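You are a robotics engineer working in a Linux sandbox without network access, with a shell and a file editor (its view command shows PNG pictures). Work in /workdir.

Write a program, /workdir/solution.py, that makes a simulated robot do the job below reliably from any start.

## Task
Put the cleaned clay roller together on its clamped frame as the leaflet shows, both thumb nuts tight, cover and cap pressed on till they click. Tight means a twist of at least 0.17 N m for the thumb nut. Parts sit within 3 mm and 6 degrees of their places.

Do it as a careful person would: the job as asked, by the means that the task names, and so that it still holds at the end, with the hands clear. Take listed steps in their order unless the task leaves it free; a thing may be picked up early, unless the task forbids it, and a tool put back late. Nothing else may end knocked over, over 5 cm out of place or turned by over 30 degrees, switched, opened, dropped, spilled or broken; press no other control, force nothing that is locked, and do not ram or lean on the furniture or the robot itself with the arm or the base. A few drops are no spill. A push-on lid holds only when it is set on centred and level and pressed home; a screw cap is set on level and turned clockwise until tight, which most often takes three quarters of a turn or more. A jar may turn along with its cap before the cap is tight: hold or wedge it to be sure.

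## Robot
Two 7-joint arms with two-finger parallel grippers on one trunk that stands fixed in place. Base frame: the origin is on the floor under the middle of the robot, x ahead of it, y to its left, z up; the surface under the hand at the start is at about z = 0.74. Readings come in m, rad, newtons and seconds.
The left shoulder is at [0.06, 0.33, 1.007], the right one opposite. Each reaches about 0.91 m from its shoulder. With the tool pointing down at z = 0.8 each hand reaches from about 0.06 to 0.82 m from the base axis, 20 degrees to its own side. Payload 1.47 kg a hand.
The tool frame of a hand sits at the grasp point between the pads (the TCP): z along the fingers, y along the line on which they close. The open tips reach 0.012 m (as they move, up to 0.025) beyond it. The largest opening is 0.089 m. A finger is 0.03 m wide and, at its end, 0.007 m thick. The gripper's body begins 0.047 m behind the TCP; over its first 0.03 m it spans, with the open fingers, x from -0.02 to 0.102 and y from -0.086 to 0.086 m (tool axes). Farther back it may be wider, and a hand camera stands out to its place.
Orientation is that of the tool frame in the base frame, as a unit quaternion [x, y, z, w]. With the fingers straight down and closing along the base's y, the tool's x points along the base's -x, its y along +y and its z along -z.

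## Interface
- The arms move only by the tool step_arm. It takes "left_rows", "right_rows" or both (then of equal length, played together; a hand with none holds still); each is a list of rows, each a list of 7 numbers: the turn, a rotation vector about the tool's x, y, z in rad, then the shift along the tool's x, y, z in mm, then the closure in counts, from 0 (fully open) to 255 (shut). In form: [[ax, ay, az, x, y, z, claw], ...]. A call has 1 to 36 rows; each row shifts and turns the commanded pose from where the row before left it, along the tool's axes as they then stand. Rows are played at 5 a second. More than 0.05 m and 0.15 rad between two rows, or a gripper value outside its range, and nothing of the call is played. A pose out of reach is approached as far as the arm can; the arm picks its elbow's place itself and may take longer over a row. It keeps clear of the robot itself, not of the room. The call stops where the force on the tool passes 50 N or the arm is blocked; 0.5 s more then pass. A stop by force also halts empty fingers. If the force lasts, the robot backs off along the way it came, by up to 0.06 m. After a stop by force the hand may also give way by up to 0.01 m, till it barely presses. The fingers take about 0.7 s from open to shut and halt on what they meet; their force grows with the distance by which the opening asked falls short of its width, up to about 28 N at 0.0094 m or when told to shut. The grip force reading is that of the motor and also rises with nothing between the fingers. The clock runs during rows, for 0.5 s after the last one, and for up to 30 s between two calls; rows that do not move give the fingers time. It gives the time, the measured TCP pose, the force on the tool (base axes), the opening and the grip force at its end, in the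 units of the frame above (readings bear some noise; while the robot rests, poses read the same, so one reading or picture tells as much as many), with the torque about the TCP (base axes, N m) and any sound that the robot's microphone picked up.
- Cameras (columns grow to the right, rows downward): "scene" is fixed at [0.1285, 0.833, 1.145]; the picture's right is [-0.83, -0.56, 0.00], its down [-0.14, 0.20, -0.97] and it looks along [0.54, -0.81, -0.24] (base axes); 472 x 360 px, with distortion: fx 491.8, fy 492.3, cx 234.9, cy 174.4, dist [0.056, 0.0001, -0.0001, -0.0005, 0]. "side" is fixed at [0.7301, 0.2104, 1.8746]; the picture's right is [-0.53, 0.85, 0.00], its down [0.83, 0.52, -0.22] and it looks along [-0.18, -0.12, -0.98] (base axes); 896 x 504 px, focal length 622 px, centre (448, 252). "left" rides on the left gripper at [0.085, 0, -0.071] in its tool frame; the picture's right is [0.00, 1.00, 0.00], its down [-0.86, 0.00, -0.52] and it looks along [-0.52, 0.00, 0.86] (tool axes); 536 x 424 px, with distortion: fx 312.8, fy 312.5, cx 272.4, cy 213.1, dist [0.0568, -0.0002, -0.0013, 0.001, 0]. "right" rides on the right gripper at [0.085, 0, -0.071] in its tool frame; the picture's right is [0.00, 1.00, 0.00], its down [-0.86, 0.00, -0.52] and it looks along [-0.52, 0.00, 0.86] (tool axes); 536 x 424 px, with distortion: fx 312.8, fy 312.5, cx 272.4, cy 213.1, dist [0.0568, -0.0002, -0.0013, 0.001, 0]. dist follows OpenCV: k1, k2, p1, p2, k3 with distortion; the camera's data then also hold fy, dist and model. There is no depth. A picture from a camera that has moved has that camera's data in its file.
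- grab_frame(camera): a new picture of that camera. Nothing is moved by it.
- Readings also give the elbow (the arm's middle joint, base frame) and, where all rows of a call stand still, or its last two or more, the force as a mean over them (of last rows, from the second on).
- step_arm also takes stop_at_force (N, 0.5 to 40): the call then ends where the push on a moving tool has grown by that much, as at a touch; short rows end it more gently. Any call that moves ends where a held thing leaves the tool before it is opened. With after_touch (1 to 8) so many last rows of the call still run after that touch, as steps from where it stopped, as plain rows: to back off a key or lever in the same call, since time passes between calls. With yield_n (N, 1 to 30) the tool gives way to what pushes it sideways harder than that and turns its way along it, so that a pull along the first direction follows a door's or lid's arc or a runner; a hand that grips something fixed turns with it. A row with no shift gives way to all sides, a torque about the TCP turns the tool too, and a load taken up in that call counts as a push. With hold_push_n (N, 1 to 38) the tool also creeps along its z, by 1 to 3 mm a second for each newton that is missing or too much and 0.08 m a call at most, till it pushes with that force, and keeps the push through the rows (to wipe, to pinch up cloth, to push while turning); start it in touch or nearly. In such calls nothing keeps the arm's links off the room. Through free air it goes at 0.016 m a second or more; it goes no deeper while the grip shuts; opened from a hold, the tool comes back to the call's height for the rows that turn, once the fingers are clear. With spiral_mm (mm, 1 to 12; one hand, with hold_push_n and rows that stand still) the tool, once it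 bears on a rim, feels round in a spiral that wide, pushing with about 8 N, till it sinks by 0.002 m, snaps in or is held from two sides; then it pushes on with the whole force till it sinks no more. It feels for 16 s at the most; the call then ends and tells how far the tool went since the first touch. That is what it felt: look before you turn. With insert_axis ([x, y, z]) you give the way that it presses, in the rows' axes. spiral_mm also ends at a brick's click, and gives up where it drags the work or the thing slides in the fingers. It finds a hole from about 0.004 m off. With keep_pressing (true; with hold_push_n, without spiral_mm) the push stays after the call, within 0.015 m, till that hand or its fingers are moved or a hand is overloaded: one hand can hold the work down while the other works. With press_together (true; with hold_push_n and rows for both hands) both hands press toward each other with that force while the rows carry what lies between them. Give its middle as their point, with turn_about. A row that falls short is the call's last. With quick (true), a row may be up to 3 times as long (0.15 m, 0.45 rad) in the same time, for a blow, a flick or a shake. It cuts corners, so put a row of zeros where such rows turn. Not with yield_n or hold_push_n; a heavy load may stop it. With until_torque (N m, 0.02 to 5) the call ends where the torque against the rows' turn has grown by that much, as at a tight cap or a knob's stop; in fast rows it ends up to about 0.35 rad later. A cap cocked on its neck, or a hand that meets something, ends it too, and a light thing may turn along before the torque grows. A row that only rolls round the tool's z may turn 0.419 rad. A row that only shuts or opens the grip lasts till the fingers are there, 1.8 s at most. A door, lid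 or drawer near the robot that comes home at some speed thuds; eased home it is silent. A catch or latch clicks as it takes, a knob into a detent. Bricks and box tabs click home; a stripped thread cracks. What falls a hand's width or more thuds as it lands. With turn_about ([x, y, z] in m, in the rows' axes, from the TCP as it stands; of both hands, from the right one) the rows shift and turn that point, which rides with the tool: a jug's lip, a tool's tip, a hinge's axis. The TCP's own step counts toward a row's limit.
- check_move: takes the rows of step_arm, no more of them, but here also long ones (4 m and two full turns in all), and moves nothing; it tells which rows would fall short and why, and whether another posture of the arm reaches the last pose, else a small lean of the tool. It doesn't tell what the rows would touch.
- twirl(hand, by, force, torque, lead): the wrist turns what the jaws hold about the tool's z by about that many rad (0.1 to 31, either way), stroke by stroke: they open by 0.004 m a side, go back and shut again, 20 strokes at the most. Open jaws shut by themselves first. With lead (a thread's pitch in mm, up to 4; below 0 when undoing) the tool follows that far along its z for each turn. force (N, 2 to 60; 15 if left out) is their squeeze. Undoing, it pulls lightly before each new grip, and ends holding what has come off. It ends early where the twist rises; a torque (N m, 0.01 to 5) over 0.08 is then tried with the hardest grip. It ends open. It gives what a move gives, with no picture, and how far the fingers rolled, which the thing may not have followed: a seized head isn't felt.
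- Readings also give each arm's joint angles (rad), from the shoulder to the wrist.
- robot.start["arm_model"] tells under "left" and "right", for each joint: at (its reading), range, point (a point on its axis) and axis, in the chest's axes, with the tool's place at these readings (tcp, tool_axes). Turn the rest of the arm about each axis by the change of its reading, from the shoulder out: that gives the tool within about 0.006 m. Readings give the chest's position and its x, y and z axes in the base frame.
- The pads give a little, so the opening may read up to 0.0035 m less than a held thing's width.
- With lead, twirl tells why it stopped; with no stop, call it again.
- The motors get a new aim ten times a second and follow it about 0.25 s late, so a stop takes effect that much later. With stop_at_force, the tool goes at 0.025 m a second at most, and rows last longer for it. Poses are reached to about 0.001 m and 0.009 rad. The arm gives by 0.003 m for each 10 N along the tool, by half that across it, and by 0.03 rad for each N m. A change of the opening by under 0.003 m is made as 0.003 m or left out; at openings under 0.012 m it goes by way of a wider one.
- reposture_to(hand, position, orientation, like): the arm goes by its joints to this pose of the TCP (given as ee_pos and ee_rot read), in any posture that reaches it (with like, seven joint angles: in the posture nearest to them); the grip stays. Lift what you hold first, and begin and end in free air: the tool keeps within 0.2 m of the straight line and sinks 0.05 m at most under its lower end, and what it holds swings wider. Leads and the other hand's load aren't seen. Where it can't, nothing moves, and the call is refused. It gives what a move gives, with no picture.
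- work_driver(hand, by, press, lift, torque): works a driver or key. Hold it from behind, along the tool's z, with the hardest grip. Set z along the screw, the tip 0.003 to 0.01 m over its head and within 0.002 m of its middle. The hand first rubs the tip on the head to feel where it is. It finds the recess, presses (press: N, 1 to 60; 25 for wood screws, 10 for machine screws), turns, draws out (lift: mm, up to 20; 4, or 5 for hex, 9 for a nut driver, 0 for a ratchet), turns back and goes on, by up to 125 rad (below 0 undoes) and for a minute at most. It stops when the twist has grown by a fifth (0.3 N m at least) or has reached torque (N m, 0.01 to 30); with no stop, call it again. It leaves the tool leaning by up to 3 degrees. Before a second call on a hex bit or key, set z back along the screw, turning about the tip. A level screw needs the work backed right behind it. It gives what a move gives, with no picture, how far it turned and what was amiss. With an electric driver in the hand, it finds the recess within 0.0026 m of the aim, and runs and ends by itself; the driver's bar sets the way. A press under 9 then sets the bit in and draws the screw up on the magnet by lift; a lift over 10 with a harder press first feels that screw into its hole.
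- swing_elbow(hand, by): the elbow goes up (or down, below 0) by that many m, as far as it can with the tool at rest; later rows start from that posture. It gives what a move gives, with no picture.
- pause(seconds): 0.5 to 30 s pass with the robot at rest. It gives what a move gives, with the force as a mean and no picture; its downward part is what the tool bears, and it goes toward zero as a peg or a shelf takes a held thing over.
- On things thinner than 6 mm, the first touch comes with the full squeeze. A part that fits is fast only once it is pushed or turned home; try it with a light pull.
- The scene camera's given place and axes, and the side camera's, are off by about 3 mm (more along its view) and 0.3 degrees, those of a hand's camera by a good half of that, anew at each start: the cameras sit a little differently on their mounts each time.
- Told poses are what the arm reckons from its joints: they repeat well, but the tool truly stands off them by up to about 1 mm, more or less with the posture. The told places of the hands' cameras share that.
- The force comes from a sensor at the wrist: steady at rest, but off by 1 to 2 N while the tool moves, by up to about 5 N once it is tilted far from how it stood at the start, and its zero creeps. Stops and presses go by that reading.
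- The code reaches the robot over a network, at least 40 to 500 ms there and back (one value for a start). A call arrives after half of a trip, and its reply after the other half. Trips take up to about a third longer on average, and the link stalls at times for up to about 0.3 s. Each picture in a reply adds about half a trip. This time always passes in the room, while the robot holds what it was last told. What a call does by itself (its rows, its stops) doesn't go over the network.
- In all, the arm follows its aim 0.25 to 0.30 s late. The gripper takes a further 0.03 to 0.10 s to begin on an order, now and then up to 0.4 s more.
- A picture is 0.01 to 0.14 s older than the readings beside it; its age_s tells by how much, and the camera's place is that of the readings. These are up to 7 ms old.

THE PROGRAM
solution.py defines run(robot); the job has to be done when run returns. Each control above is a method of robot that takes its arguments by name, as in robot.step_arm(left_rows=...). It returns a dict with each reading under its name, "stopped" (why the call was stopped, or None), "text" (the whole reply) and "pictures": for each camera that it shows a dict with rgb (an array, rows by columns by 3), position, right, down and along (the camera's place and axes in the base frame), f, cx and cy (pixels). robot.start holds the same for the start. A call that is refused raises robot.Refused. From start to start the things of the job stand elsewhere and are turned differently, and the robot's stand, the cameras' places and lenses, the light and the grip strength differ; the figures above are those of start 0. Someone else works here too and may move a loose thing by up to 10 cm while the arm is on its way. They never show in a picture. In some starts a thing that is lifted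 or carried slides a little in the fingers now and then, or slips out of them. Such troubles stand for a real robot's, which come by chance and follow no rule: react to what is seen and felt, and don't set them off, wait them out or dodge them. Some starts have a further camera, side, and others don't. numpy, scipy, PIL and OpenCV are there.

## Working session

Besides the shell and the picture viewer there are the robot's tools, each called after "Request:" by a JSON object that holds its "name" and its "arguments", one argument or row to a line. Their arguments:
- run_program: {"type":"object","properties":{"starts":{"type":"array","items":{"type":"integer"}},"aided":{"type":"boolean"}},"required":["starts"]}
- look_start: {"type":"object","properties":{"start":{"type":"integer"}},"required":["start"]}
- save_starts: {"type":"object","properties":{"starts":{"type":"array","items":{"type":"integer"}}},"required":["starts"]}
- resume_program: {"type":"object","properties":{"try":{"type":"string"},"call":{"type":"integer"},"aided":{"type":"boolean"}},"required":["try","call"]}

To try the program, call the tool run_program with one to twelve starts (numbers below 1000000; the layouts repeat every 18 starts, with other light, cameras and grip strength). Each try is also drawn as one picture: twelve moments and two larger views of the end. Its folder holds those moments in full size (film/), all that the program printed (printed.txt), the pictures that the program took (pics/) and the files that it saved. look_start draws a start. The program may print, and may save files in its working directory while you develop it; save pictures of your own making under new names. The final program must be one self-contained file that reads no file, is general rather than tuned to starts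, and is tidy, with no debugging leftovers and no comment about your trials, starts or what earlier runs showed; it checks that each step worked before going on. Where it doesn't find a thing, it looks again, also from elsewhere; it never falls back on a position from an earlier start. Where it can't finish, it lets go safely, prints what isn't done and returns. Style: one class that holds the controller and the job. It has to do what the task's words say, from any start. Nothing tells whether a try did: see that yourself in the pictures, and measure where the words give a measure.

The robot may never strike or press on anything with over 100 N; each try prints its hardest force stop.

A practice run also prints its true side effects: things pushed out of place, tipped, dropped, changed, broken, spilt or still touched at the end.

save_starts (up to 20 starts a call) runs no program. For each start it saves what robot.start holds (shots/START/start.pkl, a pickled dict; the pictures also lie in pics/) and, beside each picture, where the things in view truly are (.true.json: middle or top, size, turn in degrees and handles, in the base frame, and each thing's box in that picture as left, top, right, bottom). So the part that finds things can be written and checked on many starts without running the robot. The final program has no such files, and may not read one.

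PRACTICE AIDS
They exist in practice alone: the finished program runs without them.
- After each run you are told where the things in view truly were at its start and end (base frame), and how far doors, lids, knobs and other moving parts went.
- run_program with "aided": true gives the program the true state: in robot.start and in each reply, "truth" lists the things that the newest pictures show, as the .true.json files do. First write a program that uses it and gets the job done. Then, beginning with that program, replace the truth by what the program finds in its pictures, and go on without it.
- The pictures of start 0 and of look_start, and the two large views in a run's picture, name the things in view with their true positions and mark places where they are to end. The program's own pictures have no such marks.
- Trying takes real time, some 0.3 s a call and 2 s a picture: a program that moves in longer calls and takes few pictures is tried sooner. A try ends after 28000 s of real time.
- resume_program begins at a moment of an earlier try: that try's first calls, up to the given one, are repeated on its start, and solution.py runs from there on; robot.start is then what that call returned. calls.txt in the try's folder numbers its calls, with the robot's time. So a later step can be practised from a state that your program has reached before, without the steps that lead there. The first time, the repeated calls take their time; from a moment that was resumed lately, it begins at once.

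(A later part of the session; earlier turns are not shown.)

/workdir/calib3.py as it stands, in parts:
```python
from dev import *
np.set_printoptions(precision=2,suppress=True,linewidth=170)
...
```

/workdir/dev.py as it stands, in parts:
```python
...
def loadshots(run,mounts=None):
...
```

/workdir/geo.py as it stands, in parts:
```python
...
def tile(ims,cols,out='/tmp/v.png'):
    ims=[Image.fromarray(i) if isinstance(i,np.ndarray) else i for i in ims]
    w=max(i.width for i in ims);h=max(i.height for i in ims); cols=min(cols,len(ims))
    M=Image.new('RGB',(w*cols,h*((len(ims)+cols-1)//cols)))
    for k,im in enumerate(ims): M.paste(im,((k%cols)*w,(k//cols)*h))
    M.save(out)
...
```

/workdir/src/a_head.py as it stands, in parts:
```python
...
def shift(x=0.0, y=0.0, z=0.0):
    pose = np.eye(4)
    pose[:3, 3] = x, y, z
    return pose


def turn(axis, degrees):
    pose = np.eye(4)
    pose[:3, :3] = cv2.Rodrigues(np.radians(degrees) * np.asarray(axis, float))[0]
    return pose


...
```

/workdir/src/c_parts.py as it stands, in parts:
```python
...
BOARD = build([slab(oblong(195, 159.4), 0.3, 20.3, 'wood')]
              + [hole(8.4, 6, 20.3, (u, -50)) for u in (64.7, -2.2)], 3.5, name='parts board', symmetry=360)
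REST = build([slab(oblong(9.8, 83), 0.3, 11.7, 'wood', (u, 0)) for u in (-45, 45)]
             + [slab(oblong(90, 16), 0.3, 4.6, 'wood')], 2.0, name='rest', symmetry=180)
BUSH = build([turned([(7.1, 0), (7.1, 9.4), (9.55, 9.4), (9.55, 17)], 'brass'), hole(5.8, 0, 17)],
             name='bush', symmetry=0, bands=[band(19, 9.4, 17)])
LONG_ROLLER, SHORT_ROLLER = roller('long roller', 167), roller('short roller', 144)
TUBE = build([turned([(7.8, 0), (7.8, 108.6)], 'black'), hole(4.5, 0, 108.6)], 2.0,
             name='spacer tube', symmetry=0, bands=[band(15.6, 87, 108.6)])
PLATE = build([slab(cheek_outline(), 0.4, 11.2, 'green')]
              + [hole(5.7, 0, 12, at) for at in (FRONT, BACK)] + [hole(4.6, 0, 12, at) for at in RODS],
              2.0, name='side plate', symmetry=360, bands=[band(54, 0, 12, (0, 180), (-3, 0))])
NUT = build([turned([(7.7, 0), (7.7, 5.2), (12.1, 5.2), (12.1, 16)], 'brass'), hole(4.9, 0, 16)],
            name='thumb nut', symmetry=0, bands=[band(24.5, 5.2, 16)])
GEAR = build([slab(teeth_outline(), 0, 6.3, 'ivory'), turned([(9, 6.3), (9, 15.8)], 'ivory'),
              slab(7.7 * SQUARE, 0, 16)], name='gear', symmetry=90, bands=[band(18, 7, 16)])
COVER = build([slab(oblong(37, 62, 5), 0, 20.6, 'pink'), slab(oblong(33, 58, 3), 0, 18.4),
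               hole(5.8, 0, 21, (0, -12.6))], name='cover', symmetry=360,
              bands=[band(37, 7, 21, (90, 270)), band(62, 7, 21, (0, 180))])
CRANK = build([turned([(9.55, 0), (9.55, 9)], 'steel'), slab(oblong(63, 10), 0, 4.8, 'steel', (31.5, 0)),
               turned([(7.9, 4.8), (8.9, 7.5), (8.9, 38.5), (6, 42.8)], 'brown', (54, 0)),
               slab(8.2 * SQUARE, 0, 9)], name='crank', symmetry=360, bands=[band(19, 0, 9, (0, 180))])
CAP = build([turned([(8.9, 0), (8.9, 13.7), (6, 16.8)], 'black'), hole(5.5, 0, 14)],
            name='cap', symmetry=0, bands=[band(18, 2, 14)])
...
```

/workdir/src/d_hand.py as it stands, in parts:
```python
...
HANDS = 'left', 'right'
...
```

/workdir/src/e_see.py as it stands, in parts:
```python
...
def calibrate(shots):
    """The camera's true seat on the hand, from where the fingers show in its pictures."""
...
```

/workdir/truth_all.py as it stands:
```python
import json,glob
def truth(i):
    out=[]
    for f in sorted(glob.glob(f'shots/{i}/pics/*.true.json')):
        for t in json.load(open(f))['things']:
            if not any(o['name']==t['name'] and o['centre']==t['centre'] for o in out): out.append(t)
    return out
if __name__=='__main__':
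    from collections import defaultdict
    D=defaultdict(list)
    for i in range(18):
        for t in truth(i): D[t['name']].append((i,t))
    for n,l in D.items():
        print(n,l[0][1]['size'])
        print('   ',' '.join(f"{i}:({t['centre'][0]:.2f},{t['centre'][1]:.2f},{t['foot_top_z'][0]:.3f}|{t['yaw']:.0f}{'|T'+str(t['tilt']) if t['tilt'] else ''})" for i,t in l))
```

Request:
{"name": "run_program", "arguments": {
  "starts": [19,20,21,22,23,26,28,29],
  "aided": true
}}

```text
start 19: the program ran to its end; ended at 72 s after 35 calls; force stops 0; side effects: none; picture: runs/010_start19/film.png
truly, at the start (base frame, m): roller bush middle [0.558, 0.189, 0.76], turned 47.0 degrees; long roller middle [0.51, 0.315, 0.83], turned -98.0 degrees; roller gear middle [0.664, -0.296, 0.748], turned -167.0 degrees; roller bush middle [0.711, 0.252, 0.748], turned 175.0 degrees; short roller middle [0.519, 0.382, 0.818], turned -98.0 degrees; roller gear middle [0.475, -0.037, 0.748], turned -142.0 degrees; spacer tube middle [0.528, 0.448, 0.815], turned -98.0 degrees; spacer tube middle [0.428, 0.461, 0.815], turned -98.0 degrees; roller side plate middle [0.632, -0.109, 0.753], turned 6.0 degrees; roller hand crank middle [0.452, 0.067, 0.761], turned 175.0 degrees; thumb nut middle [0.407, 0.186, 0.748], turned -160.0 degrees; thumb nut middle [0.492, -0.286, 0.748], turned -178.0 degrees; gear cover middle [0.696, 0.058, 0.75], turned -70.0 degrees; shaft cap middle [0.395, -0.168, 0.748], turned -136.0 degrees; roller parts board middle [0.469, 0.386, 0.76], turned -98.0 degrees; cheek rest middle [0.66, -0.185, 0.746], turned -90.0 degrees
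truly, at the end (base frame, m): roller bush middle [0.558, 0.189, 0.76], turned 47.0 degrees; long roller middle [0.51, 0.315, 0.83], turned -98.0 degrees; roller gear middle [0.664, -0.296, 0.748], turned -167.0 degrees; roller bush middle [0.711, 0.252, 0.748], turned 175.0 degrees; short roller middle [0.519, 0.382, 0.818], turned -98.0 degrees; roller gear middle [0.475, -0.037, 0.748], turned -142.0 degrees; spacer tube middle [0.528, 0.448, 0.815], turned -98.0 degrees; spacer tube middle [0.428, 0.461, 0.815], turned -98.0 degrees; roller side plate middle [0.632, -0.109, 0.753], turned 6.0 degrees; roller hand crank middle [0.452, 0.067, 0.761], turned 175.0 degrees; thumb nut middle [0.407, 0.186, 0.748], turned -160.0 degrees; thumb nut middle [0.492, -0.286, 0.748], turned -178.0 degrees; gear cover middle [0.696, 0.058, 0.75], turned -70.0 degrees; shaft cap middle [0.395, -0.168, 0.748], turned -136.0 degrees; wrapped clay bar middle [0.485, -0.61, 0.749], turned -82.0 degrees; pink mailer left inner wall middle [0.5, -0.722, 0.741], turned to 0.0 degrees (shut 90.0, open 0.0)
truly, parts that move: pink mailer left inner wall turns from 90 (shut) to 0 (open) degrees: 0 at the start, 0 to 0 on the way, 0 at the end

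start 20: the program ran to its end; ended at 72 s after 36 calls; force stops 0; side effects: none; picture: runs/010_start20/film.png
truly, at the start (base frame, m): roller bush middle [0.751, 0.211, 0.748], turned 45.0 degrees; long roller middle [0.767, 0.358, 0.83], turned -82.0 degrees; roller gear middle [0.698, -0.1, 0.748], turned -26.0 degrees; roller bush middle [0.481, 0.329, 0.748], turned -55.0 degrees; short roller middle [0.757, 0.424, 0.818], turned -82.0 degrees; roller gear middle [0.525, -0.242, 0.748], turned -95.0 degrees; spacer tube middle [0.748, 0.491, 0.815], turned -82.0 degrees; spacer tube middle [0.649, 0.476, 0.815], turned -82.0 degrees; roller side plate middle [0.665, -0.331, 0.746], turned -174.0 degrees; roller hand crank middle [0.5, -0.012, 0.761], turned -47.0 degrees; thumb nut middle [0.492, 0.137, 0.748], turned 80.0 degrees; thumb nut middle [0.566, 0.432, 0.748], turned -72.0 degrees; gear cover middle [0.46, -0.108, 0.75], turned 118.0 degrees; shaft cap middle [0.518, -0.305, 0.748], turned 13.0 degrees
truly, at the end (base frame, m): roller bush middle [0.751, 0.211, 0.748], turned 45.0 degrees; long roller middle [0.767, 0.358, 0.83], turned -82.0 degrees; roller gear middle [0.698, -0.1, 0.748], turned -26.0 degrees; roller bush middle [0.481, 0.329, 0.748], turned -55.0 degrees; short roller middle [0.757, 0.424, 0.818], turned -82.0 degrees; roller gear middle [0.525, -0.242, 0.748], turned -95.0 degrees; spacer tube middle [0.748, 0.491, 0.815], turned -82.0 degrees; spacer tube middle [0.649, 0.476, 0.815], turned -82.0 degrees; roller side plate middle [0.665, -0.331, 0.746], turned -174.0 degrees; roller hand crank middle [0.5, -0.012, 0.761], turned -47.0 degrees; thumb nut middle [0.492, 0.137, 0.748], turned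 80.0 degrees; thumb nut middle [0.566, 0.432, 0.748], turned -72.0 degrees; gear cover middle [0.46, -0.108, 0.75], turned 118.0 degrees; shaft cap middle [0.518, -0.305, 0.748], turned 13.0 degrees; wrapped clay bar middle [0.535, -0.61, 0.749], turned -82.0 degrees; pink mailer left inner wall middle [0.55, -0.722, 0.741], turned to 0.0 degrees (shut 90.0, open 0.0)
truly, parts that move: pink mailer left inner wall turns from 90 (shut) to 0 (open) degrees: 0 at the start, 0 to 0 on the way, 0 at the end

start 21: the program ran to its end; ended at 73 s after 36 calls; force stops 0; side effects: none; picture: runs/010_start21/film.png
truly, at the start (base frame, m): roller bush middle [0.762, -0.043, 0.748], turned 134.0 degrees; long roller middle [0.632, 0.233, 0.83], turned -60.0 degrees; roller gear middle [0.543, -0.133, 0.748], turned 90.0 degrees; roller bush middle [0.496, -0.042, 0.748], turned -179.0 degrees; short roller middle [0.599, 0.291, 0.818], turned -60.0 degrees; roller gear middle [0.718, -0.177, 0.748], turned 148.0 degrees; spacer tube middle [0.565, 0.349, 0.815], turned -60.0 degrees; spacer tube middle [0.478, 0.3, 0.815], turned -60.0 degrees; roller side plate middle [0.524, -0.364, 0.746], turned 23.0 degrees; roller hand crank middle [0.457, -0.257, 0.761], turned -165.0 degrees; thumb nut middle [0.764, 0.022, 0.748], turned 130.0 degrees; thumb nut middle [0.518, -0.205, 0.748], turned 89.0 degrees; gear cover middle [0.604, -0.264, 0.75], turned -101.0 degrees; shaft cap middle [0.518, 0.045, 0.748], turned -78.0 degrees; roller parts board middle [0.556, 0.264, 0.76], turned -60.0 degrees
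truly, at the end (base frame, m): roller bush middle [0.762, -0.043, 0.748], turned 134.0 degrees; long roller middle [0.632, 0.233, 0.83], turned -60.0 degrees; roller gear middle [0.543, -0.133, 0.748], turned 90.0 degrees; roller bush middle [0.496, -0.042, 0.748], turned -179.0 degrees; short roller middle [0.599, 0.291, 0.818], turned -60.0 degrees; roller gear middle [0.718, -0.177, 0.748], turned 148.0 degrees; spacer tube middle [0.565, 0.349, 0.815], turned -60.0 degrees; spacer tube middle [0.478, 0.3, 0.815], turned -60.0 degrees; roller side plate middle [0.524, -0.364, 0.746], turned 23.0 degrees; roller hand crank middle [0.457, -0.257, 0.761], turned -165.0 degrees; thumb nut middle [0.764, 0.022, 0.748], turned 130.0 degrees; thumb nut middle [0.518, -0.205, 0.748], turned 89.0 degrees; gear cover middle [0.604, -0.264, 0.75], turned -101.0 degrees; shaft cap middle [0.518, 0.045, 0.748], turned -78.0 degrees; wrapped clay bar middle [0.535, -0.71, 0.749], turned -82.0 degrees; candle packet middle [0.645, -0.71, 0.749], turned -100.0 degrees

start 22: the program ran to its end; ended at 66 s after 35 calls; force stops 0; side effects: none; picture: runs/010_start22/film.png
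truly, at the start (base frame, m): roller bush middle [0.515, -0.002, 0.748], turned 115.0 degrees; long roller middle [0.663, 0.325, 0.83], turned -72.0 degrees; roller gear middle [0.438, -0.089, 0.748], turned -129.0 degrees; roller bush middle [0.689, 0.166, 0.748], turned -69.0 degrees; short roller middle [0.643, 0.389, 0.818], turned -72.0 degrees; roller gear middle [0.558, -0.162, 0.748], turned 87.0 degrees; spacer tube middle [0.622, 0.453, 0.815], turned -72.0 degrees; spacer tube middle [0.527, 0.423, 0.815], turned -72.0 degrees; roller side plate middle [0.696, -0.193, 0.758], turned -76.0 degrees; roller hand crank middle [0.517, -0.253, 0.761], turned -47.0 degrees; thumb nut middle [0.437, -0.15, 0.748], turned 95.0 degrees; thumb nut middle [0.509, 0.186, 0.748], turned -120.0 degrees; gear cover middle [0.422, 0.042, 0.75], turned -130.0 degrees; shaft cap middle [0.432, 0.134, 0.748], turned 120.0 degrees
truly, at the end (base frame, m): roller bush middle [0.515, -0.002, 0.748], turned 115.0 degrees; long roller middle [0.663, 0.325, 0.83], turned -72.0 degrees; roller gear middle [0.438, -0.089, 0.748], turned -129.0 degrees; roller bush middle [0.689, 0.166, 0.748], turned -69.0 degrees; short roller middle [0.643, 0.389, 0.818], turned -72.0 degrees; roller gear middle [0.558, -0.162, 0.748], turned 87.0 degrees; spacer tube middle [0.622, 0.453, 0.815], turned -72.0 degrees; spacer tube middle [0.527, 0.423, 0.815], turned -72.0 degrees; roller side plate middle [0.696, -0.193, 0.758], turned -76.0 degrees; roller hand crank middle [0.517, -0.253, 0.761], turned -47.0 degrees; thumb nut middle [0.437, -0.15, 0.748], turned 95.0 degrees; thumb nut middle [0.509, 0.186, 0.748], turned -120.0 degrees; gear cover middle [0.422, 0.042, 0.75], turned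 -130.0 degrees; shaft cap middle [0.432, 0.134, 0.748], turned 120.0 degrees; wrapped clay bar middle [0.485, -0.66, 0.749], turned -82.0 degrees; pink mailer left inner wall middle [0.5, -0.772, 0.741], turned to 0.0 degrees (shut 90.0, open 0.0)
truly, parts that move: pink mailer left inner wall turns from 90 (shut) to 0 (open) degrees: 0 at the start, 0 to 0 on the way, 0 at the end

start 23: the program ran to its end; ended at 71 s after 36 calls; force stops 0; side effects: none; picture: runs/010_start23/film.png
truly, at the start (base frame, m): roller bush middle [0.662, 0.094, 0.748], turned -39.0 degrees; long roller middle [0.497, 0.2, 0.83], turned -96.0 degrees; roller gear middle [0.349, -0.318, 0.748], turned -117.0 degrees; roller bush middle [0.404, -0.048, 0.748], turned 64.0 degrees; short roller middle [0.504, 0.266, 0.818], turned -96.0 degrees; roller gear middle [0.367, -0.174, 0.748], turned -140.0 degrees; spacer tube middle [0.512, 0.333, 0.815], turned -96.0 degrees; spacer tube middle [0.412, 0.344, 0.815], turned -96.0 degrees; roller side plate middle [0.612, -0.251, 0.757], turned 40.0 degrees; roller hand crank middle [0.421, -0.315, 0.761], turned -94.0 degrees; thumb nut middle [0.375, -0.105, 0.748], turned 94.0 degrees; thumb nut middle [0.395, 0.12, 0.748], turned 164.0 degrees; gear cover middle [0.636, -0.045, 0.75], turned 18.0 degrees; shaft cap middle [0.664, -0.111, 0.748], turned 150.0 degrees; cheek rest middle [0.61, -0.285, 0.746], turned -90.0 degrees; roller parts board middle [0.454, 0.269, 0.76], turned -96.0 degrees
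truly, at the end (base frame, m): roller bush middle [0.662, 0.094, 0.748], turned -39.0 degrees; long roller middle [0.497, 0.2, 0.83], turned -96.0 degrees; roller gear middle [0.349, -0.318, 0.748], turned -117.0 degrees; roller bush middle [0.404, -0.048, 0.748], turned 64.0 degrees; short roller middle [0.504, 0.266, 0.818], turned -96.0 degrees; roller gear middle [0.367, -0.174, 0.748], turned -140.0 degrees; spacer tube middle [0.512, 0.333, 0.815], turned -96.0 degrees; spacer tube middle [0.412, 0.344, 0.815], turned -96.0 degrees; roller side plate middle [0.612, -0.251, 0.757], turned 40.0 degrees; roller hand crank middle [0.421, -0.315, 0.761], turned -94.0 degrees; thumb nut middle [0.375, -0.105, 0.748], turned 94.0 degrees; thumb nut middle [0.395, 0.12, 0.748], turned 164.0 degrees; gear cover middle [0.636, -0.045, 0.75], turned 18.0 degrees; shaft cap middle [0.664, -0.111, 0.748], turned 150.0 degrees; wrapped clay bar middle [0.435, -0.71, 0.749], turned -82.0 degrees; candle packet middle [0.545, -0.71, 0.749], turned -100.0 degrees

start 26: the program ran to its end; ended at 68 s after 35 calls; force stops 0; side effects: none; picture: runs/010_start26/film.png
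truly, at the start (base frame, m): roller bush middle [0.686, 0.268, 0.748], turned -144.0 degrees; long roller middle [0.537, 0.311, 0.83], turned -84.0 degrees; roller gear middle [0.488, -0.062, 0.748], turned -9.0 degrees; roller bush middle [0.509, 0.118, 0.748], turned 141.0 degrees; short roller middle [0.53, 0.377, 0.818], turned -84.0 degrees; roller gear middle [0.41, -0.12, 0.748], turned -38.0 degrees; spacer tube middle [0.523, 0.444, 0.815], turned -84.0 degrees; spacer tube middle [0.423, 0.433, 0.815], turned -84.0 degrees; roller side plate middle [0.77, -0.234, 0.752], turned 174.0 degrees; roller hand crank middle [0.552, -0.189, 0.761], turned 61.0 degrees; thumb nut middle [0.674, 0.154, 0.748], turned -2.0 degrees; thumb nut middle [0.73, 0.081, 0.748], turned -180.0 degrees; gear cover middle [0.416, 0.099, 0.75], turned 9.0 degrees; shaft cap middle [0.74, 0.179, 0.748], turned -38.0 degrees; roller parts board middle [0.481, 0.369, 0.76], turned -84.0 degrees
truly, at the end (base frame, m): roller bush middle [0.686, 0.268, 0.748], turned -144.0 degrees; long roller middle [0.537, 0.311, 0.83], turned -84.0 degrees; roller gear middle [0.488, -0.062, 0.748], turned -9.0 degrees; roller bush middle [0.509, 0.118, 0.748], turned 141.0 degrees; short roller middle [0.53, 0.377, 0.818], turned -84.0 degrees; roller gear middle [0.41, -0.12, 0.748], turned -38.0 degrees; spacer tube middle [0.523, 0.444, 0.815], turned -84.0 degrees; spacer tube middle [0.423, 0.433, 0.815], turned -84.0 degrees; roller side plate middle [0.77, -0.234, 0.752], turned 174.0 degrees; roller hand crank middle [0.552, -0.189, 0.761], turned 61.0 degrees; thumb nut middle [0.674, 0.154, 0.748], turned -2.0 degrees; thumb nut middle [0.73, 0.081, 0.748], turned -180.0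 degrees; gear cover middle [0.416, 0.099, 0.75], turned 9.0 degrees; shaft cap middle [0.74, 0.179, 0.748], turned -38.0 degrees; wrapped clay bar middle [0.485, -0.61, 0.749], turned -82.0 degrees; pink mailer left inner wall middle [0.5, -0.722, 0.741], turned to 0.0 degrees (shut 90.0, open 0.0)
truly, parts that move: pink mailer left inner wall turns from 90 (shut) to 0 (open) degrees: 0 at the start, 0 to 0 on the way, 0 at the end

start 28: the program ran to its end; ended at 82 s after 36 calls; force stops 0; side effects: none; picture: runs/010_start28/film.png
truly, at the start (base frame, m): roller bush middle [0.432, 0.167, 0.748], turned -138.0 degrees; long roller middle [0.696, 0.217, 0.83], turned -94.0 degrees; roller gear middle [0.569, -0.197, 0.748], turned 43.0 degrees; roller bush middle [0.745, 0.445, 0.748], turned -110.0 degrees; short roller middle [0.701, 0.284, 0.818], turned -94.0 degrees; roller gear middle [0.489, -0.122, 0.748], turned -43.0 degrees; spacer tube middle [0.707, 0.351, 0.815], turned -94.0 degrees; spacer tube middle [0.607, 0.358, 0.815], turned -94.0 degrees; roller side plate middle [0.716, -0.19, 0.755], turned 89.0 degrees; roller hand crank middle [0.537, -0.294, 0.761], turned -116.0 degrees; thumb nut middle [0.47, 0.405, 0.748], turned 46.0 degrees; thumb nut middle [0.774, 0.143, 0.748], turned 87.0 degrees; gear cover middle [0.521, -0.049, 0.75], turned 21.0 degrees; shaft cap middle [0.727, 0.028, 0.748], turned -59.0 degrees; roller parts board middle [0.651, 0.285, 0.76], turned -94.0 degrees
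truly, at the end (base frame, m): roller bush middle [0.432, 0.167, 0.748], turned -138.0 degrees; long roller middle [0.696, 0.217, 0.83], turned -94.0 degrees; roller gear middle [0.569, -0.197, 0.748], turned 43.0 degrees; roller bush middle [0.745, 0.445, 0.748], turned -110.0 degrees; short roller middle [0.701, 0.284, 0.818], turned -94.0 degrees; roller gear middle [0.489, -0.122, 0.748], turned -43.0 degrees; spacer tube middle [0.707, 0.351, 0.815], turned -94.0 degrees; spacer tube middle [0.607, 0.358, 0.815], turned -94.0 degrees; roller side plate middle [0.716, -0.19, 0.755], turned 89.0 degrees; roller hand crank middle [0.537, -0.294, 0.761], turned -116.0 degrees; thumb nut middle [0.47, 0.405, 0.748], turned 46.0 degrees; thumb nut middle [0.774, 0.143, 0.748], turned 87.0 degrees; gear cover middle [0.521, -0.049, 0.75], turned 21.0 degrees; shaft cap middle [0.727, 0.028, 0.748], turned -59.0 degrees; wrapped clay bar middle [0.535, -0.66, 0.749], turned -82.0 degrees; pink mailer left inner wall middle [0.55, -0.772, 0.741], turned to 0.0 degrees (shut 90.0, open 0.0)
truly, parts that move: pink mailer left inner wall turns from 90 (shut) to 0 (open) degrees: 0 at the start, 0 to 0 on the way, 0 at the end

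start 29: the program ran to its end; ended at 67 s after 35 calls; force stops 0; side effects: none; picture: runs/010_start29/film.png
truly, at the start (base frame, m): roller bush middle [0.788, 0.182, 0.748], turned -177.0 degrees; long roller middle [0.665, 0.358, 0.83], turned -90.0 degrees; roller gear middle [0.48, -0.142, 0.748], turned -172.0 degrees; roller bush middle [0.716, 0.365, 0.748], turned 13.0 degrees; short roller middle [0.665, 0.425, 0.818], turned -90.0 degrees; roller gear middle [0.708, -0.009, 0.748], turned -82.0 degrees; spacer tube middle [0.665, 0.492, 0.815], turned -90.0 degrees; spacer tube middle [0.565, 0.492, 0.815], turned -90.0 degrees; roller side plate middle [0.698, -0.155, 0.758], turned 123.0 degrees; roller hand crank middle [0.551, -0.137, 0.761], turned -51.0 degrees; thumb nut middle [0.44, 0.323, 0.748], turned -19.0 degrees; thumb nut middle [0.51, 0.106, 0.748], turned 80.0 degrees; gear cover middle [0.449, 0.048, 0.75], turned 16.0 degrees; shaft cap middle [0.738, 0.228, 0.748], turned -165.0 degrees
truly, at the end (base frame, m): roller bush middle [0.788, 0.182, 0.748], turned -177.0 degrees; long roller middle [0.665, 0.358, 0.83], turned -90.0 degrees; roller gear middle [0.48, -0.142, 0.748], turned -172.0 degrees; roller bush middle [0.716, 0.365, 0.748], turned 13.0 degrees; short roller middle [0.665, 0.425, 0.818], turned -90.0 degrees; roller gear middle [0.708, -0.009, 0.748], turned -82.0 degrees; spacer tube middle [0.665, 0.492, 0.815], turned -90.0 degrees; spacer tube middle [0.565, 0.492, 0.815], turned -90.0 degrees; roller side plate middle [0.698, -0.155, 0.758], turned 123.0 degrees; roller hand crank middle [0.551, -0.137, 0.761], turned -51.0 degrees; thumb nut middle [0.44, 0.323, 0.748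], turned -19.0 degrees; thumb nut middle [0.51, 0.106, 0.748], turned 80.0 degrees; gear cover middle [0.449, 0.048, 0.75], turned 16.0 degrees; shaft cap middle [0.738, 0.228, 0.748], turned -165.0 degrees; wrapped clay bar middle [0.535, -0.56, 0.749], turned -82.0 degrees; pink mailer left inner wall middle [0.55, -0.672, 0.741], turned to 0.0 degrees (shut 90.0, open 0.0)
truly, parts that move: pink mailer left inner wall turns from 90 (shut) to 0 (open) degrees: 0 at the start, 0 to 0 on the way, 0 at the end
```

Request:
{"name": "run_program", "arguments": {
  "starts": [30,31,32,33,34,35,42],
  "aided": true
}}

```text
start 30: the program ran to its end; ended at 81 s after 36 calls; force stops 0; side effects: none; picture: runs/011_start30/film.png
truly, at the start (base frame, m): roller bush middle [0.381, 0.035, 0.748], turned -16.0 degrees; long roller middle [0.49, 0.158, 0.83], turned -83.0 degrees; roller gear middle [0.29, 0.132, 0.748], turned -62.0 degrees; roller bush middle [0.562, 0.279, 0.748], turned 88.0 degrees; short roller middle [0.482, 0.225, 0.818], turned -83.0 degrees; roller gear middle [0.471, -0.203, 0.748], turned -168.0 degrees; spacer tube middle [0.474, 0.291, 0.815], turned -83.0 degrees; spacer tube middle [0.374, 0.279, 0.815], turned -83.0 degrees; roller side plate middle [0.381, -0.124, 0.746], turned 96.0 degrees; roller hand crank middle [0.612, -0.061, 0.761], turned -121.0 degrees; thumb nut middle [0.42, 0.075, 0.748], turned -70.0 degrees; thumb nut middle [0.568, -0.191, 0.748], turned 90.0 degrees; gear cover middle [0.315, -0.256, 0.75], turned 26.0 degrees; shaft cap middle [0.314, 0.043, 0.748], turned -166.0 degrees; roller parts board middle [0.433, 0.216, 0.76], turned -83.0 degrees; cheek rest middle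 [0.56, -0.335, 0.746], turned -90.0 degrees
truly, at the end (base frame, m): roller bush middle [0.381, 0.035, 0.748], turned -16.0 degrees; long roller middle [0.49, 0.158, 0.83], turned -83.0 degrees; roller gear middle [0.29, 0.132, 0.748], turned -62.0 degrees; roller bush middle [0.562, 0.279, 0.748], turned 88.0 degrees; short roller middle [0.482, 0.225, 0.818], turned -83.0 degrees; roller gear middle [0.471, -0.203, 0.748], turned -168.0 degrees; spacer tube middle [0.474, 0.291, 0.815], turned -83.0 degrees; spacer tube middle [0.374, 0.279, 0.815], turned -83.0 degrees; roller side plate middle [0.381, -0.124, 0.746], turned 96.0 degrees; roller hand crank middle [0.612, -0.061, 0.761], turned -121.0 degrees; thumb nut middle [0.42, 0.075, 0.748], turned -70.0 degrees; thumb nut middle [0.568, -0.191, 0.748], turned 90.0 degrees; gear cover middle [0.315, -0.256, 0.75], turned 26.0 degrees; shaft cap middle [0.314, 0.043, 0.748], turned -166.0 degrees; wrapped clay bar middle [0.385, -0.76, 0.749], turned -82.0 degrees; candle packet middle [0.495, -0.76, 0.749], turned -100.0 degrees

start 31: the program ran to its end; ended at 78 s after 36 calls; force stops 0; side effects: none; picture: runs/011_start31/film.png
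truly, at the start (base frame, m): roller bush middle [0.429, 0.359, 0.748], turned 116.0 degrees; long roller middle [0.65, 0.386, 0.83], turned -64.0 degrees; roller gear middle [0.421, 0.119, 0.748], turned 34.0 degrees; roller bush middle [0.385, 0.379, 0.748], turned 162.0 degrees; short roller middle [0.621, 0.446, 0.818], turned -64.0 degrees; roller gear middle [0.459, -0.024, 0.748], turned -146.0 degrees; spacer tube middle [0.592, 0.506, 0.815], turned -64.0 degrees; spacer tube middle [0.502, 0.463, 0.815], turned -64.0 degrees; roller side plate middle [0.685, -0.192, 0.758], turned 75.0 degrees; roller hand crank middle [0.444, -0.281, 0.761], turned 106.0 degrees; thumb nut middle [0.724, 0.047, 0.748], turned 97.0 degrees; thumb nut middle [0.553, -0.008, 0.748], turned -74.0 degrees; gear cover middle [0.716, 0.149, 0.75], turned 10.0 degrees; shaft cap middle [0.563, -0.064, 0.748], turned -30.0 degrees
truly, at the end (base frame, m): roller bush middle [0.429, 0.359, 0.748], turned 116.0 degrees; long roller middle [0.65, 0.386, 0.83], turned -64.0 degrees; roller gear middle [0.421, 0.119, 0.748], turned 34.0 degrees; roller bush middle [0.385, 0.379, 0.748], turned 162.0 degrees; short roller middle [0.621, 0.446, 0.818], turned -64.0 degrees; roller gear middle [0.459, -0.024, 0.748], turned -146.0 degrees; spacer tube middle [0.592, 0.506, 0.815], turned -64.0 degrees; spacer tube middle [0.502, 0.463, 0.815], turned -64.0 degrees; roller side plate middle [0.685, -0.192, 0.758], turned 75.0 degrees; roller hand crank middle [0.444, -0.281, 0.761], turned 106.0 degrees; thumb nut middle [0.724, 0.047, 0.748], turned 97.0 degrees; thumb nut middle [0.553, -0.008, 0.748], turned -74.0 degrees; gear cover middle [0.716, 0.149, 0.75], turned 10.0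 degrees; shaft cap middle [0.563, -0.064, 0.748], turned -30.0 degrees; wrapped clay bar middle [0.485, -0.56, 0.749], turned -82.0 degrees; pink mailer left inner wall middle [0.5, -0.672, 0.741], turned to 0.0 degrees (shut 90.0, open 0.0)
truly, parts that move: pink mailer left inner wall turns from 90 (shut) to 0 (open) degrees: 0 at the start, 0 to 0 on the way, 0 at the end

start 32: the program ran to its end; ended at 76 s after 35 calls; force stops 0; side effects: none; picture: runs/011_start32/film.png
truly, at the start (base frame, m): roller bush middle [0.457, 0.343, 0.748], turned 57.0 degrees; long roller middle [0.752, 0.29, 0.83], turned -82.0 degrees; roller gear middle [0.536, -0.095, 0.748], turned -179.0 degrees; roller bush middle [0.699, 0.014, 0.76], turned -147.0 degrees; short roller middle [0.743, 0.356, 0.818], turned -82.0 degrees; roller gear middle [0.425, -0.045, 0.748], turned 66.0 degrees; spacer tube middle [0.733, 0.423, 0.815], turned -82.0 degrees; spacer tube middle [0.634, 0.408, 0.815], turned -82.0 degrees; roller side plate middle [0.547, -0.29, 0.746], turned 152.0 degrees; roller hand crank middle [0.472, 0.033, 0.761], turned -167.0 degrees; thumb nut middle [0.548, 0.07, 0.748], turned 69.0 degrees; thumb nut middle [0.485, 0.215, 0.748], turned 69.0 degrees; gear cover middle [0.732, -0.08, 0.75], turned -37.0 degrees; shaft cap middle [0.486, 0.118, 0.748], turned -7.0 degrees; roller parts board middle [0.694, 0.347, 0.76], turned -82.0 degrees
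truly, at the end (base frame, m): roller bush middle [0.457, 0.343, 0.748], turned 57.0 degrees; long roller middle [0.752, 0.29, 0.83], turned -82.0 degrees; roller gear middle [0.536, -0.095, 0.748], turned -179.0 degrees; roller bush middle [0.699, 0.014, 0.76], turned -147.0 degrees; short roller middle [0.743, 0.356, 0.818], turned -82.0 degrees; roller gear middle [0.425, -0.045, 0.748], turned 66.0 degrees; spacer tube middle [0.733, 0.423, 0.815], turned -82.0 degrees; spacer tube middle [0.634, 0.408, 0.815], turned -82.0 degrees; roller side plate middle [0.547, -0.29, 0.746], turned 152.0 degrees; roller hand crank middle [0.472, 0.033, 0.761], turned -167.0 degrees; thumb nut middle [0.548, 0.07, 0.748], turned 69.0 degrees; thumb nut middle [0.485, 0.215, 0.748], turned 69.0 degrees; gear cover middle [0.732, -0.08, 0.75], turned -37.0 degrees; shaft cap middle [0.486, 0.118, 0.748], turned -7.0 degrees; wrapped clay bar middle [0.535, -0.61, 0.749], turned -82.0 degrees; pink mailer left inner wall middle [0.55, -0.722, 0.741], turned to 0.0 degrees (shut 90.0, open 0.0)
truly, parts that move: pink mailer left inner wall turns from 90 (shut) to 0 (open) degrees: 0 at the start, 0 to 0 on the way, 0 at the end

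start 33: the program ran to its end; ended at 86 s after 36 calls; force stops 0; side effects: none; picture: runs/011_start33/film.png
truly, at the start (base frame, m): roller bush middle [0.466, 0.153, 0.748], turned -113.0 degrees; long roller middle [0.63, 0.173, 0.83], turned -88.0 degrees; roller gear middle [0.471, -0.326, 0.748], turned 127.0 degrees; roller bush middle [0.635, 0.0, 0.76], turned -6.0 degrees; short roller middle [0.628, 0.24, 0.818], turned -88.0 degrees; roller gear middle [0.467, -0.137, 0.748], turned 91.0 degrees; spacer tube middle [0.626, 0.307, 0.815], turned -88.0 degrees; spacer tube middle [0.526, 0.304, 0.815], turned -88.0 degrees; roller side plate middle [0.766, -0.391, 0.746], turned 83.0 degrees; roller hand crank middle [0.482, -0.024, 0.761], turned 96.0 degrees; thumb nut middle [0.459, -0.201, 0.748], turned -27.0 degrees; thumb nut middle [0.732, -0.034, 0.748], turned -150.0 degrees; gear cover middle [0.591, -0.214, 0.75], turned -169.0 degrees; shaft cap middle [0.632, -0.485, 0.748], turned 85.0 degrees; roller parts board middle [0.578, 0.236, 0.76], turned -88.0 degrees
truly, at the end (base frame, m): roller bush middle [0.466, 0.153, 0.748], turned -113.0 degrees; long roller middle [0.63, 0.173, 0.83], turned -88.0 degrees; roller gear middle [0.471, -0.326, 0.748], turned 127.0 degrees; roller bush middle [0.635, 0.0, 0.76], turned -6.0 degrees; short roller middle [0.628, 0.24, 0.818], turned -88.0 degrees; roller gear middle [0.467, -0.137, 0.748], turned 91.0 degrees; spacer tube middle [0.626, 0.307, 0.815], turned -88.0 degrees; spacer tube middle [0.526, 0.304, 0.815], turned -88.0 degrees; roller side plate middle [0.766, -0.391, 0.746], turned 83.0 degrees; roller hand crank middle [0.482, -0.024, 0.761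], turned 96.0 degrees; thumb nut middle [0.459, -0.201, 0.748], turned -27.0 degrees; thumb nut middle [0.732, -0.034, 0.748], turned -150.0 degrees; gear cover middle [0.591, -0.214, 0.75], turned -169.0 degrees; shaft cap middle [0.632, -0.485, 0.748], turned 85.0 degrees; wrapped clay bar middle [0.485, -0.76, 0.749], turned -82.0 degrees; candle packet middle [0.595, -0.76, 0.749], turned -100.0 degrees

start 34: the program ran to its end; ended at 68 s after 35 calls; force stops 0; side effects: none; picture: runs/011_start34/film.png
truly, at the start (base frame, m): roller bush middle [0.536, -0.192, 0.76], turned -109.0 degrees; long roller middle [0.626, 0.044, 0.83], turned -94.0 degrees; roller gear middle [0.4, -0.312, 0.748], turned -28.0 degrees; roller bush middle [0.717, 0.033, 0.748], turned 129.0 degrees; short roller middle [0.631, 0.111, 0.818], turned -94.0 degrees; roller gear middle [0.385, -0.388, 0.748], turned -134.0 degrees; spacer tube middle [0.636, 0.178, 0.815], turned -94.0 degrees; spacer tube middle [0.536, 0.185, 0.815], turned -94.0 degrees; roller side plate middle [0.738, -0.503, 0.754], turned 104.0 degrees; roller hand crank middle [0.413, -0.151, 0.761], turned 111.0 degrees; thumb nut middle [0.465, -0.317, 0.748], turned 100.0 degrees; thumb nut middle [0.738, -0.066, 0.748], turned -33.0 degrees; gear cover middle [0.727, -0.167, 0.75], turned -34.0 degrees; shaft cap middle [0.5, -0.587, 0.748], turned -84.0 degrees
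truly, at the end (base frame, m): roller bush middle [0.536, -0.192, 0.76], turned -109.0 degrees; long roller middle [0.626, 0.044, 0.83], turned -94.0 degrees; roller gear middle [0.4, -0.312, 0.748], turned -28.0 degrees; roller bush middle [0.717, 0.033, 0.748], turned 129.0 degrees; short roller middle [0.631, 0.111, 0.818], turned -94.0 degrees; roller gear middle [0.385, -0.388, 0.748], turned -134.0 degrees; spacer tube middle [0.636, 0.178, 0.815], turned -94.0 degrees; spacer tube middle [0.536, 0.185, 0.815], turned -94.0 degrees; roller side plate middle [0.738, -0.503, 0.754], turned 104.0 degrees; roller hand crank middle [0.413, -0.151, 0.761], turned 111.0 degrees; thumb nut middle [0.465, -0.317, 0.748], turned 100.0 degrees; thumb nut middle [0.738, -0.066, 0.748], turned -33.0 degrees; gear cover middle [0.727, -0.167, 0.75], turned -34.0 degrees; shaft cap middle [0.5, -0.587, 0.748], turned -84.0 degrees; wrapped clay bar middle [0.485, -0.86, 0.749], turned -82.0 degrees; candle packet middle [0.595, -0.86, 0.749], turned -100.0 degrees

start 35: the program ran to its end; ended at 66 s after 35 calls; force stops 0; side effects: none; picture: runs/011_start35/film.png
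truly, at the start (base frame, m): roller bush middle [0.461, 0.338, 0.748], turned -149.0 degrees; long roller middle [0.683, 0.341, 0.83], turned -94.0 degrees; roller gear middle [0.745, -0.049, 0.748], turned -33.0 degrees; roller bush middle [0.775, 0.297, 0.748], turned -123.0 degrees; short roller middle [0.687, 0.408, 0.818], turned -94.0 degrees; roller gear middle [0.516, -0.219, 0.748], turned -82.0 degrees; spacer tube middle [0.692, 0.475, 0.815], turned -94.0 degrees; spacer tube middle [0.592, 0.482, 0.815], turned -94.0 degrees; roller side plate middle [0.681, -0.344, 0.746], turned -166.0 degrees; roller hand crank middle [0.547, -0.092, 0.761], turned -11.0 degrees; thumb nut middle [0.557, 0.162, 0.748], turned 56.0 degrees; thumb nut middle [0.457, 0.256, 0.748], turned -99.0 degrees; gear cover middle [0.806, 0.005, 0.75], turned -1.0 degrees; shaft cap middle [0.442, 0.124, 0.748], turned -56.0 degrees
truly, at the end (base frame, m): roller bush middle [0.461, 0.338, 0.748], turned -149.0 degrees; long roller middle [0.683, 0.341, 0.83], turned -94.0 degrees; roller gear middle [0.745, -0.049, 0.748], turned -33.0 degrees; roller bush middle [0.775, 0.297, 0.748], turned -123.0 degrees; short roller middle [0.687, 0.408, 0.818], turned -94.0 degrees; roller gear middle [0.516, -0.219, 0.748], turned -82.0 degrees; spacer tube middle [0.692, 0.475, 0.815], turned -94.0 degrees; spacer tube middle [0.592, 0.482, 0.815], turned -94.0 degrees; roller side plate middle [0.681, -0.344, 0.746], turned -166.0 degrees; roller hand crank middle [0.547, -0.092, 0.761], turned -11.0 degrees; thumb nut middle [0.557, 0.162, 0.748], turned 56.0 degrees; thumb nut middle [0.457, 0.256, 0.748], turned -99.0 degrees; gear cover middle [0.806, 0.005, 0.75], turned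 -1.0 degrees; shaft cap middle [0.442, 0.124, 0.748], turned -56.0 degrees; wrapped clay bar middle [0.535, -0.61, 0.749], turned -82.0 degrees; roller parts board middle [0.637, 0.409, 0.76], turned -94.0 degrees

start 42: the program ran to its end; ended at 75 s after 36 calls; force stops 0; side effects: none; picture: runs/011_start42/film.png
truly, at the start (base frame, m): roller bush middle [0.367, 0.234, 0.748], turned 164.0 degrees; long roller middle [0.556, 0.195, 0.83], turned -81.0 degrees; roller gear middle [0.297, 0.043, 0.748], turned 58.0 degrees; roller bush middle [0.574, 0.002, 0.748], turned -109.0 degrees; short roller middle [0.545, 0.261, 0.818], turned -81.0 degrees; roller gear middle [0.305, -0.14, 0.748], turned 59.0 degrees; spacer tube middle [0.534, 0.327, 0.815], turned -81.0 degrees; spacer tube middle [0.435, 0.311, 0.815], turned -81.0 degrees; roller side plate middle [0.678, -0.376, 0.746], turned -144.0 degrees; roller hand crank middle [0.447, -0.252, 0.761], turned -105.0 degrees; thumb nut middle [0.378, -0.395, 0.748], turned 1.0 degrees; thumb nut middle [0.382, -0.074, 0.748], turned 136.0 degrees; gear cover middle [0.599, -0.206, 0.75], turned -6.0 degrees; shaft cap middle [0.511, 0.102, 0.748], turned 117.0 degrees; roller parts board middle [0.496, 0.25, 0.76], turned -81.0 degrees
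truly, at the end (base frame, m): roller bush middle [0.367, 0.234, 0.748], turned 164.0 degrees; long roller middle [0.556, 0.195, 0.83], turned -81.0 degrees; roller gear middle [0.297, 0.043, 0.748], turned 58.0 degrees; roller bush middle [0.574, 0.002, 0.748], turned -109.0 degrees; short roller middle [0.545, 0.261, 0.818], turned -81.0 degrees; roller gear middle [0.305, -0.14, 0.748], turned 59.0 degrees; spacer tube middle [0.534, 0.327, 0.815], turned -81.0 degrees; spacer tube middle [0.435, 0.311, 0.815], turned -81.0 degrees; roller side plate middle [0.678, -0.376, 0.746], turned -144.0 degrees; roller hand crank middle [0.447, -0.252, 0.761], turned -105.0 degrees; thumb nut middle [0.378, -0.395, 0.748], turned 1.0 degrees; thumb nut middle [0.382, -0.074, 0.748], turned 136.0 degrees; gear cover middle [0.599, -0.206, 0.75], turned -6.0 degrees; shaft cap middle [0.511, 0.102, 0.748], turned 117.0 degrees; wrapped clay bar middle [0.385, -0.76, 0.749], turned -82.0 degrees; candle packet middle [0.495, -0.76, 0.749], turned -100.0 degrees
```

```bash
cd /workdir && cat > surveys.py <<'E'
from dev import *
from truth_all import truth
import json
SURV={0:'008_start0',1:'010_start19',2:'010_start20',3:'010_start21',4:'010_start22',5:'010_start23',6:'011_start42',7:'008_start7',8:'010_start26',9:'009_start9',10:'010_start28',11:'010_start29',12:'011_start30',13:'011_start31',14:'011_start32',15:'011_start33',16:'011_start34',17:'011_start35'}
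NAMES={'roller bush':BUSH,'long roller':LONG_ROLLER,'short roller':SHORT_ROLLER,'spacer tube':TUBE,'roller side plate':PLATE,'thumb nut':NUT,'roller gear':GEAR,'gear cover':COVER,'roller hand crank':CRANK,'shaft cap':CAP,'roller parts board':BOARD,'cheek rest':REST}
def true_pose(t):
    m=NAMES[t['name']]; T=shift(*np.array(t['centre'])*1000)@turn(Z,t['yaw'])
    if t['tilt']==180: return T@turn(X,180)@shift(*-m.centre)
    if m is BOARD or not t['tilt']: T[2,3]=t['foot_top_z'][0]*1000; return T@shift(-m.centre[0],0,0)
    return T@shift(*-m.centre)
def survey(L):
    run=SURV[L]; f=f'{_here}/runs/{run}/mounts.pkl' if False else f'/workdir/runs/{run}/mounts.pkl'
    if not os.path.exists(f):
        S=loadshots(run)[:8]; pickle.dump({h:calibrate([s for s in S if s.hand==h]) for h in HANDS},open(f,'wb'))
    S=loadshots(run)[:8]; seen=[]
    for t in [t for s in S for t in s.truth]+truth(L):
        if not any(o['name']==t['name'] and np.allclose(o['centre'],t['centre'],atol=.003) for o in seen): seen.append(t)
    return S,seen
if __name__=='__main__':
    import sys
    S,T=survey(int(sys.argv[1]))
    tile([s.raw for s in S],4)
E
sed -i 's/^from dev import \*/import dev; globals().update({k:v for k,v in vars(dev).items() if k[:2]!="__"})/' surveys.py; python3 surveys.py 16
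```

```text
(no output)
```

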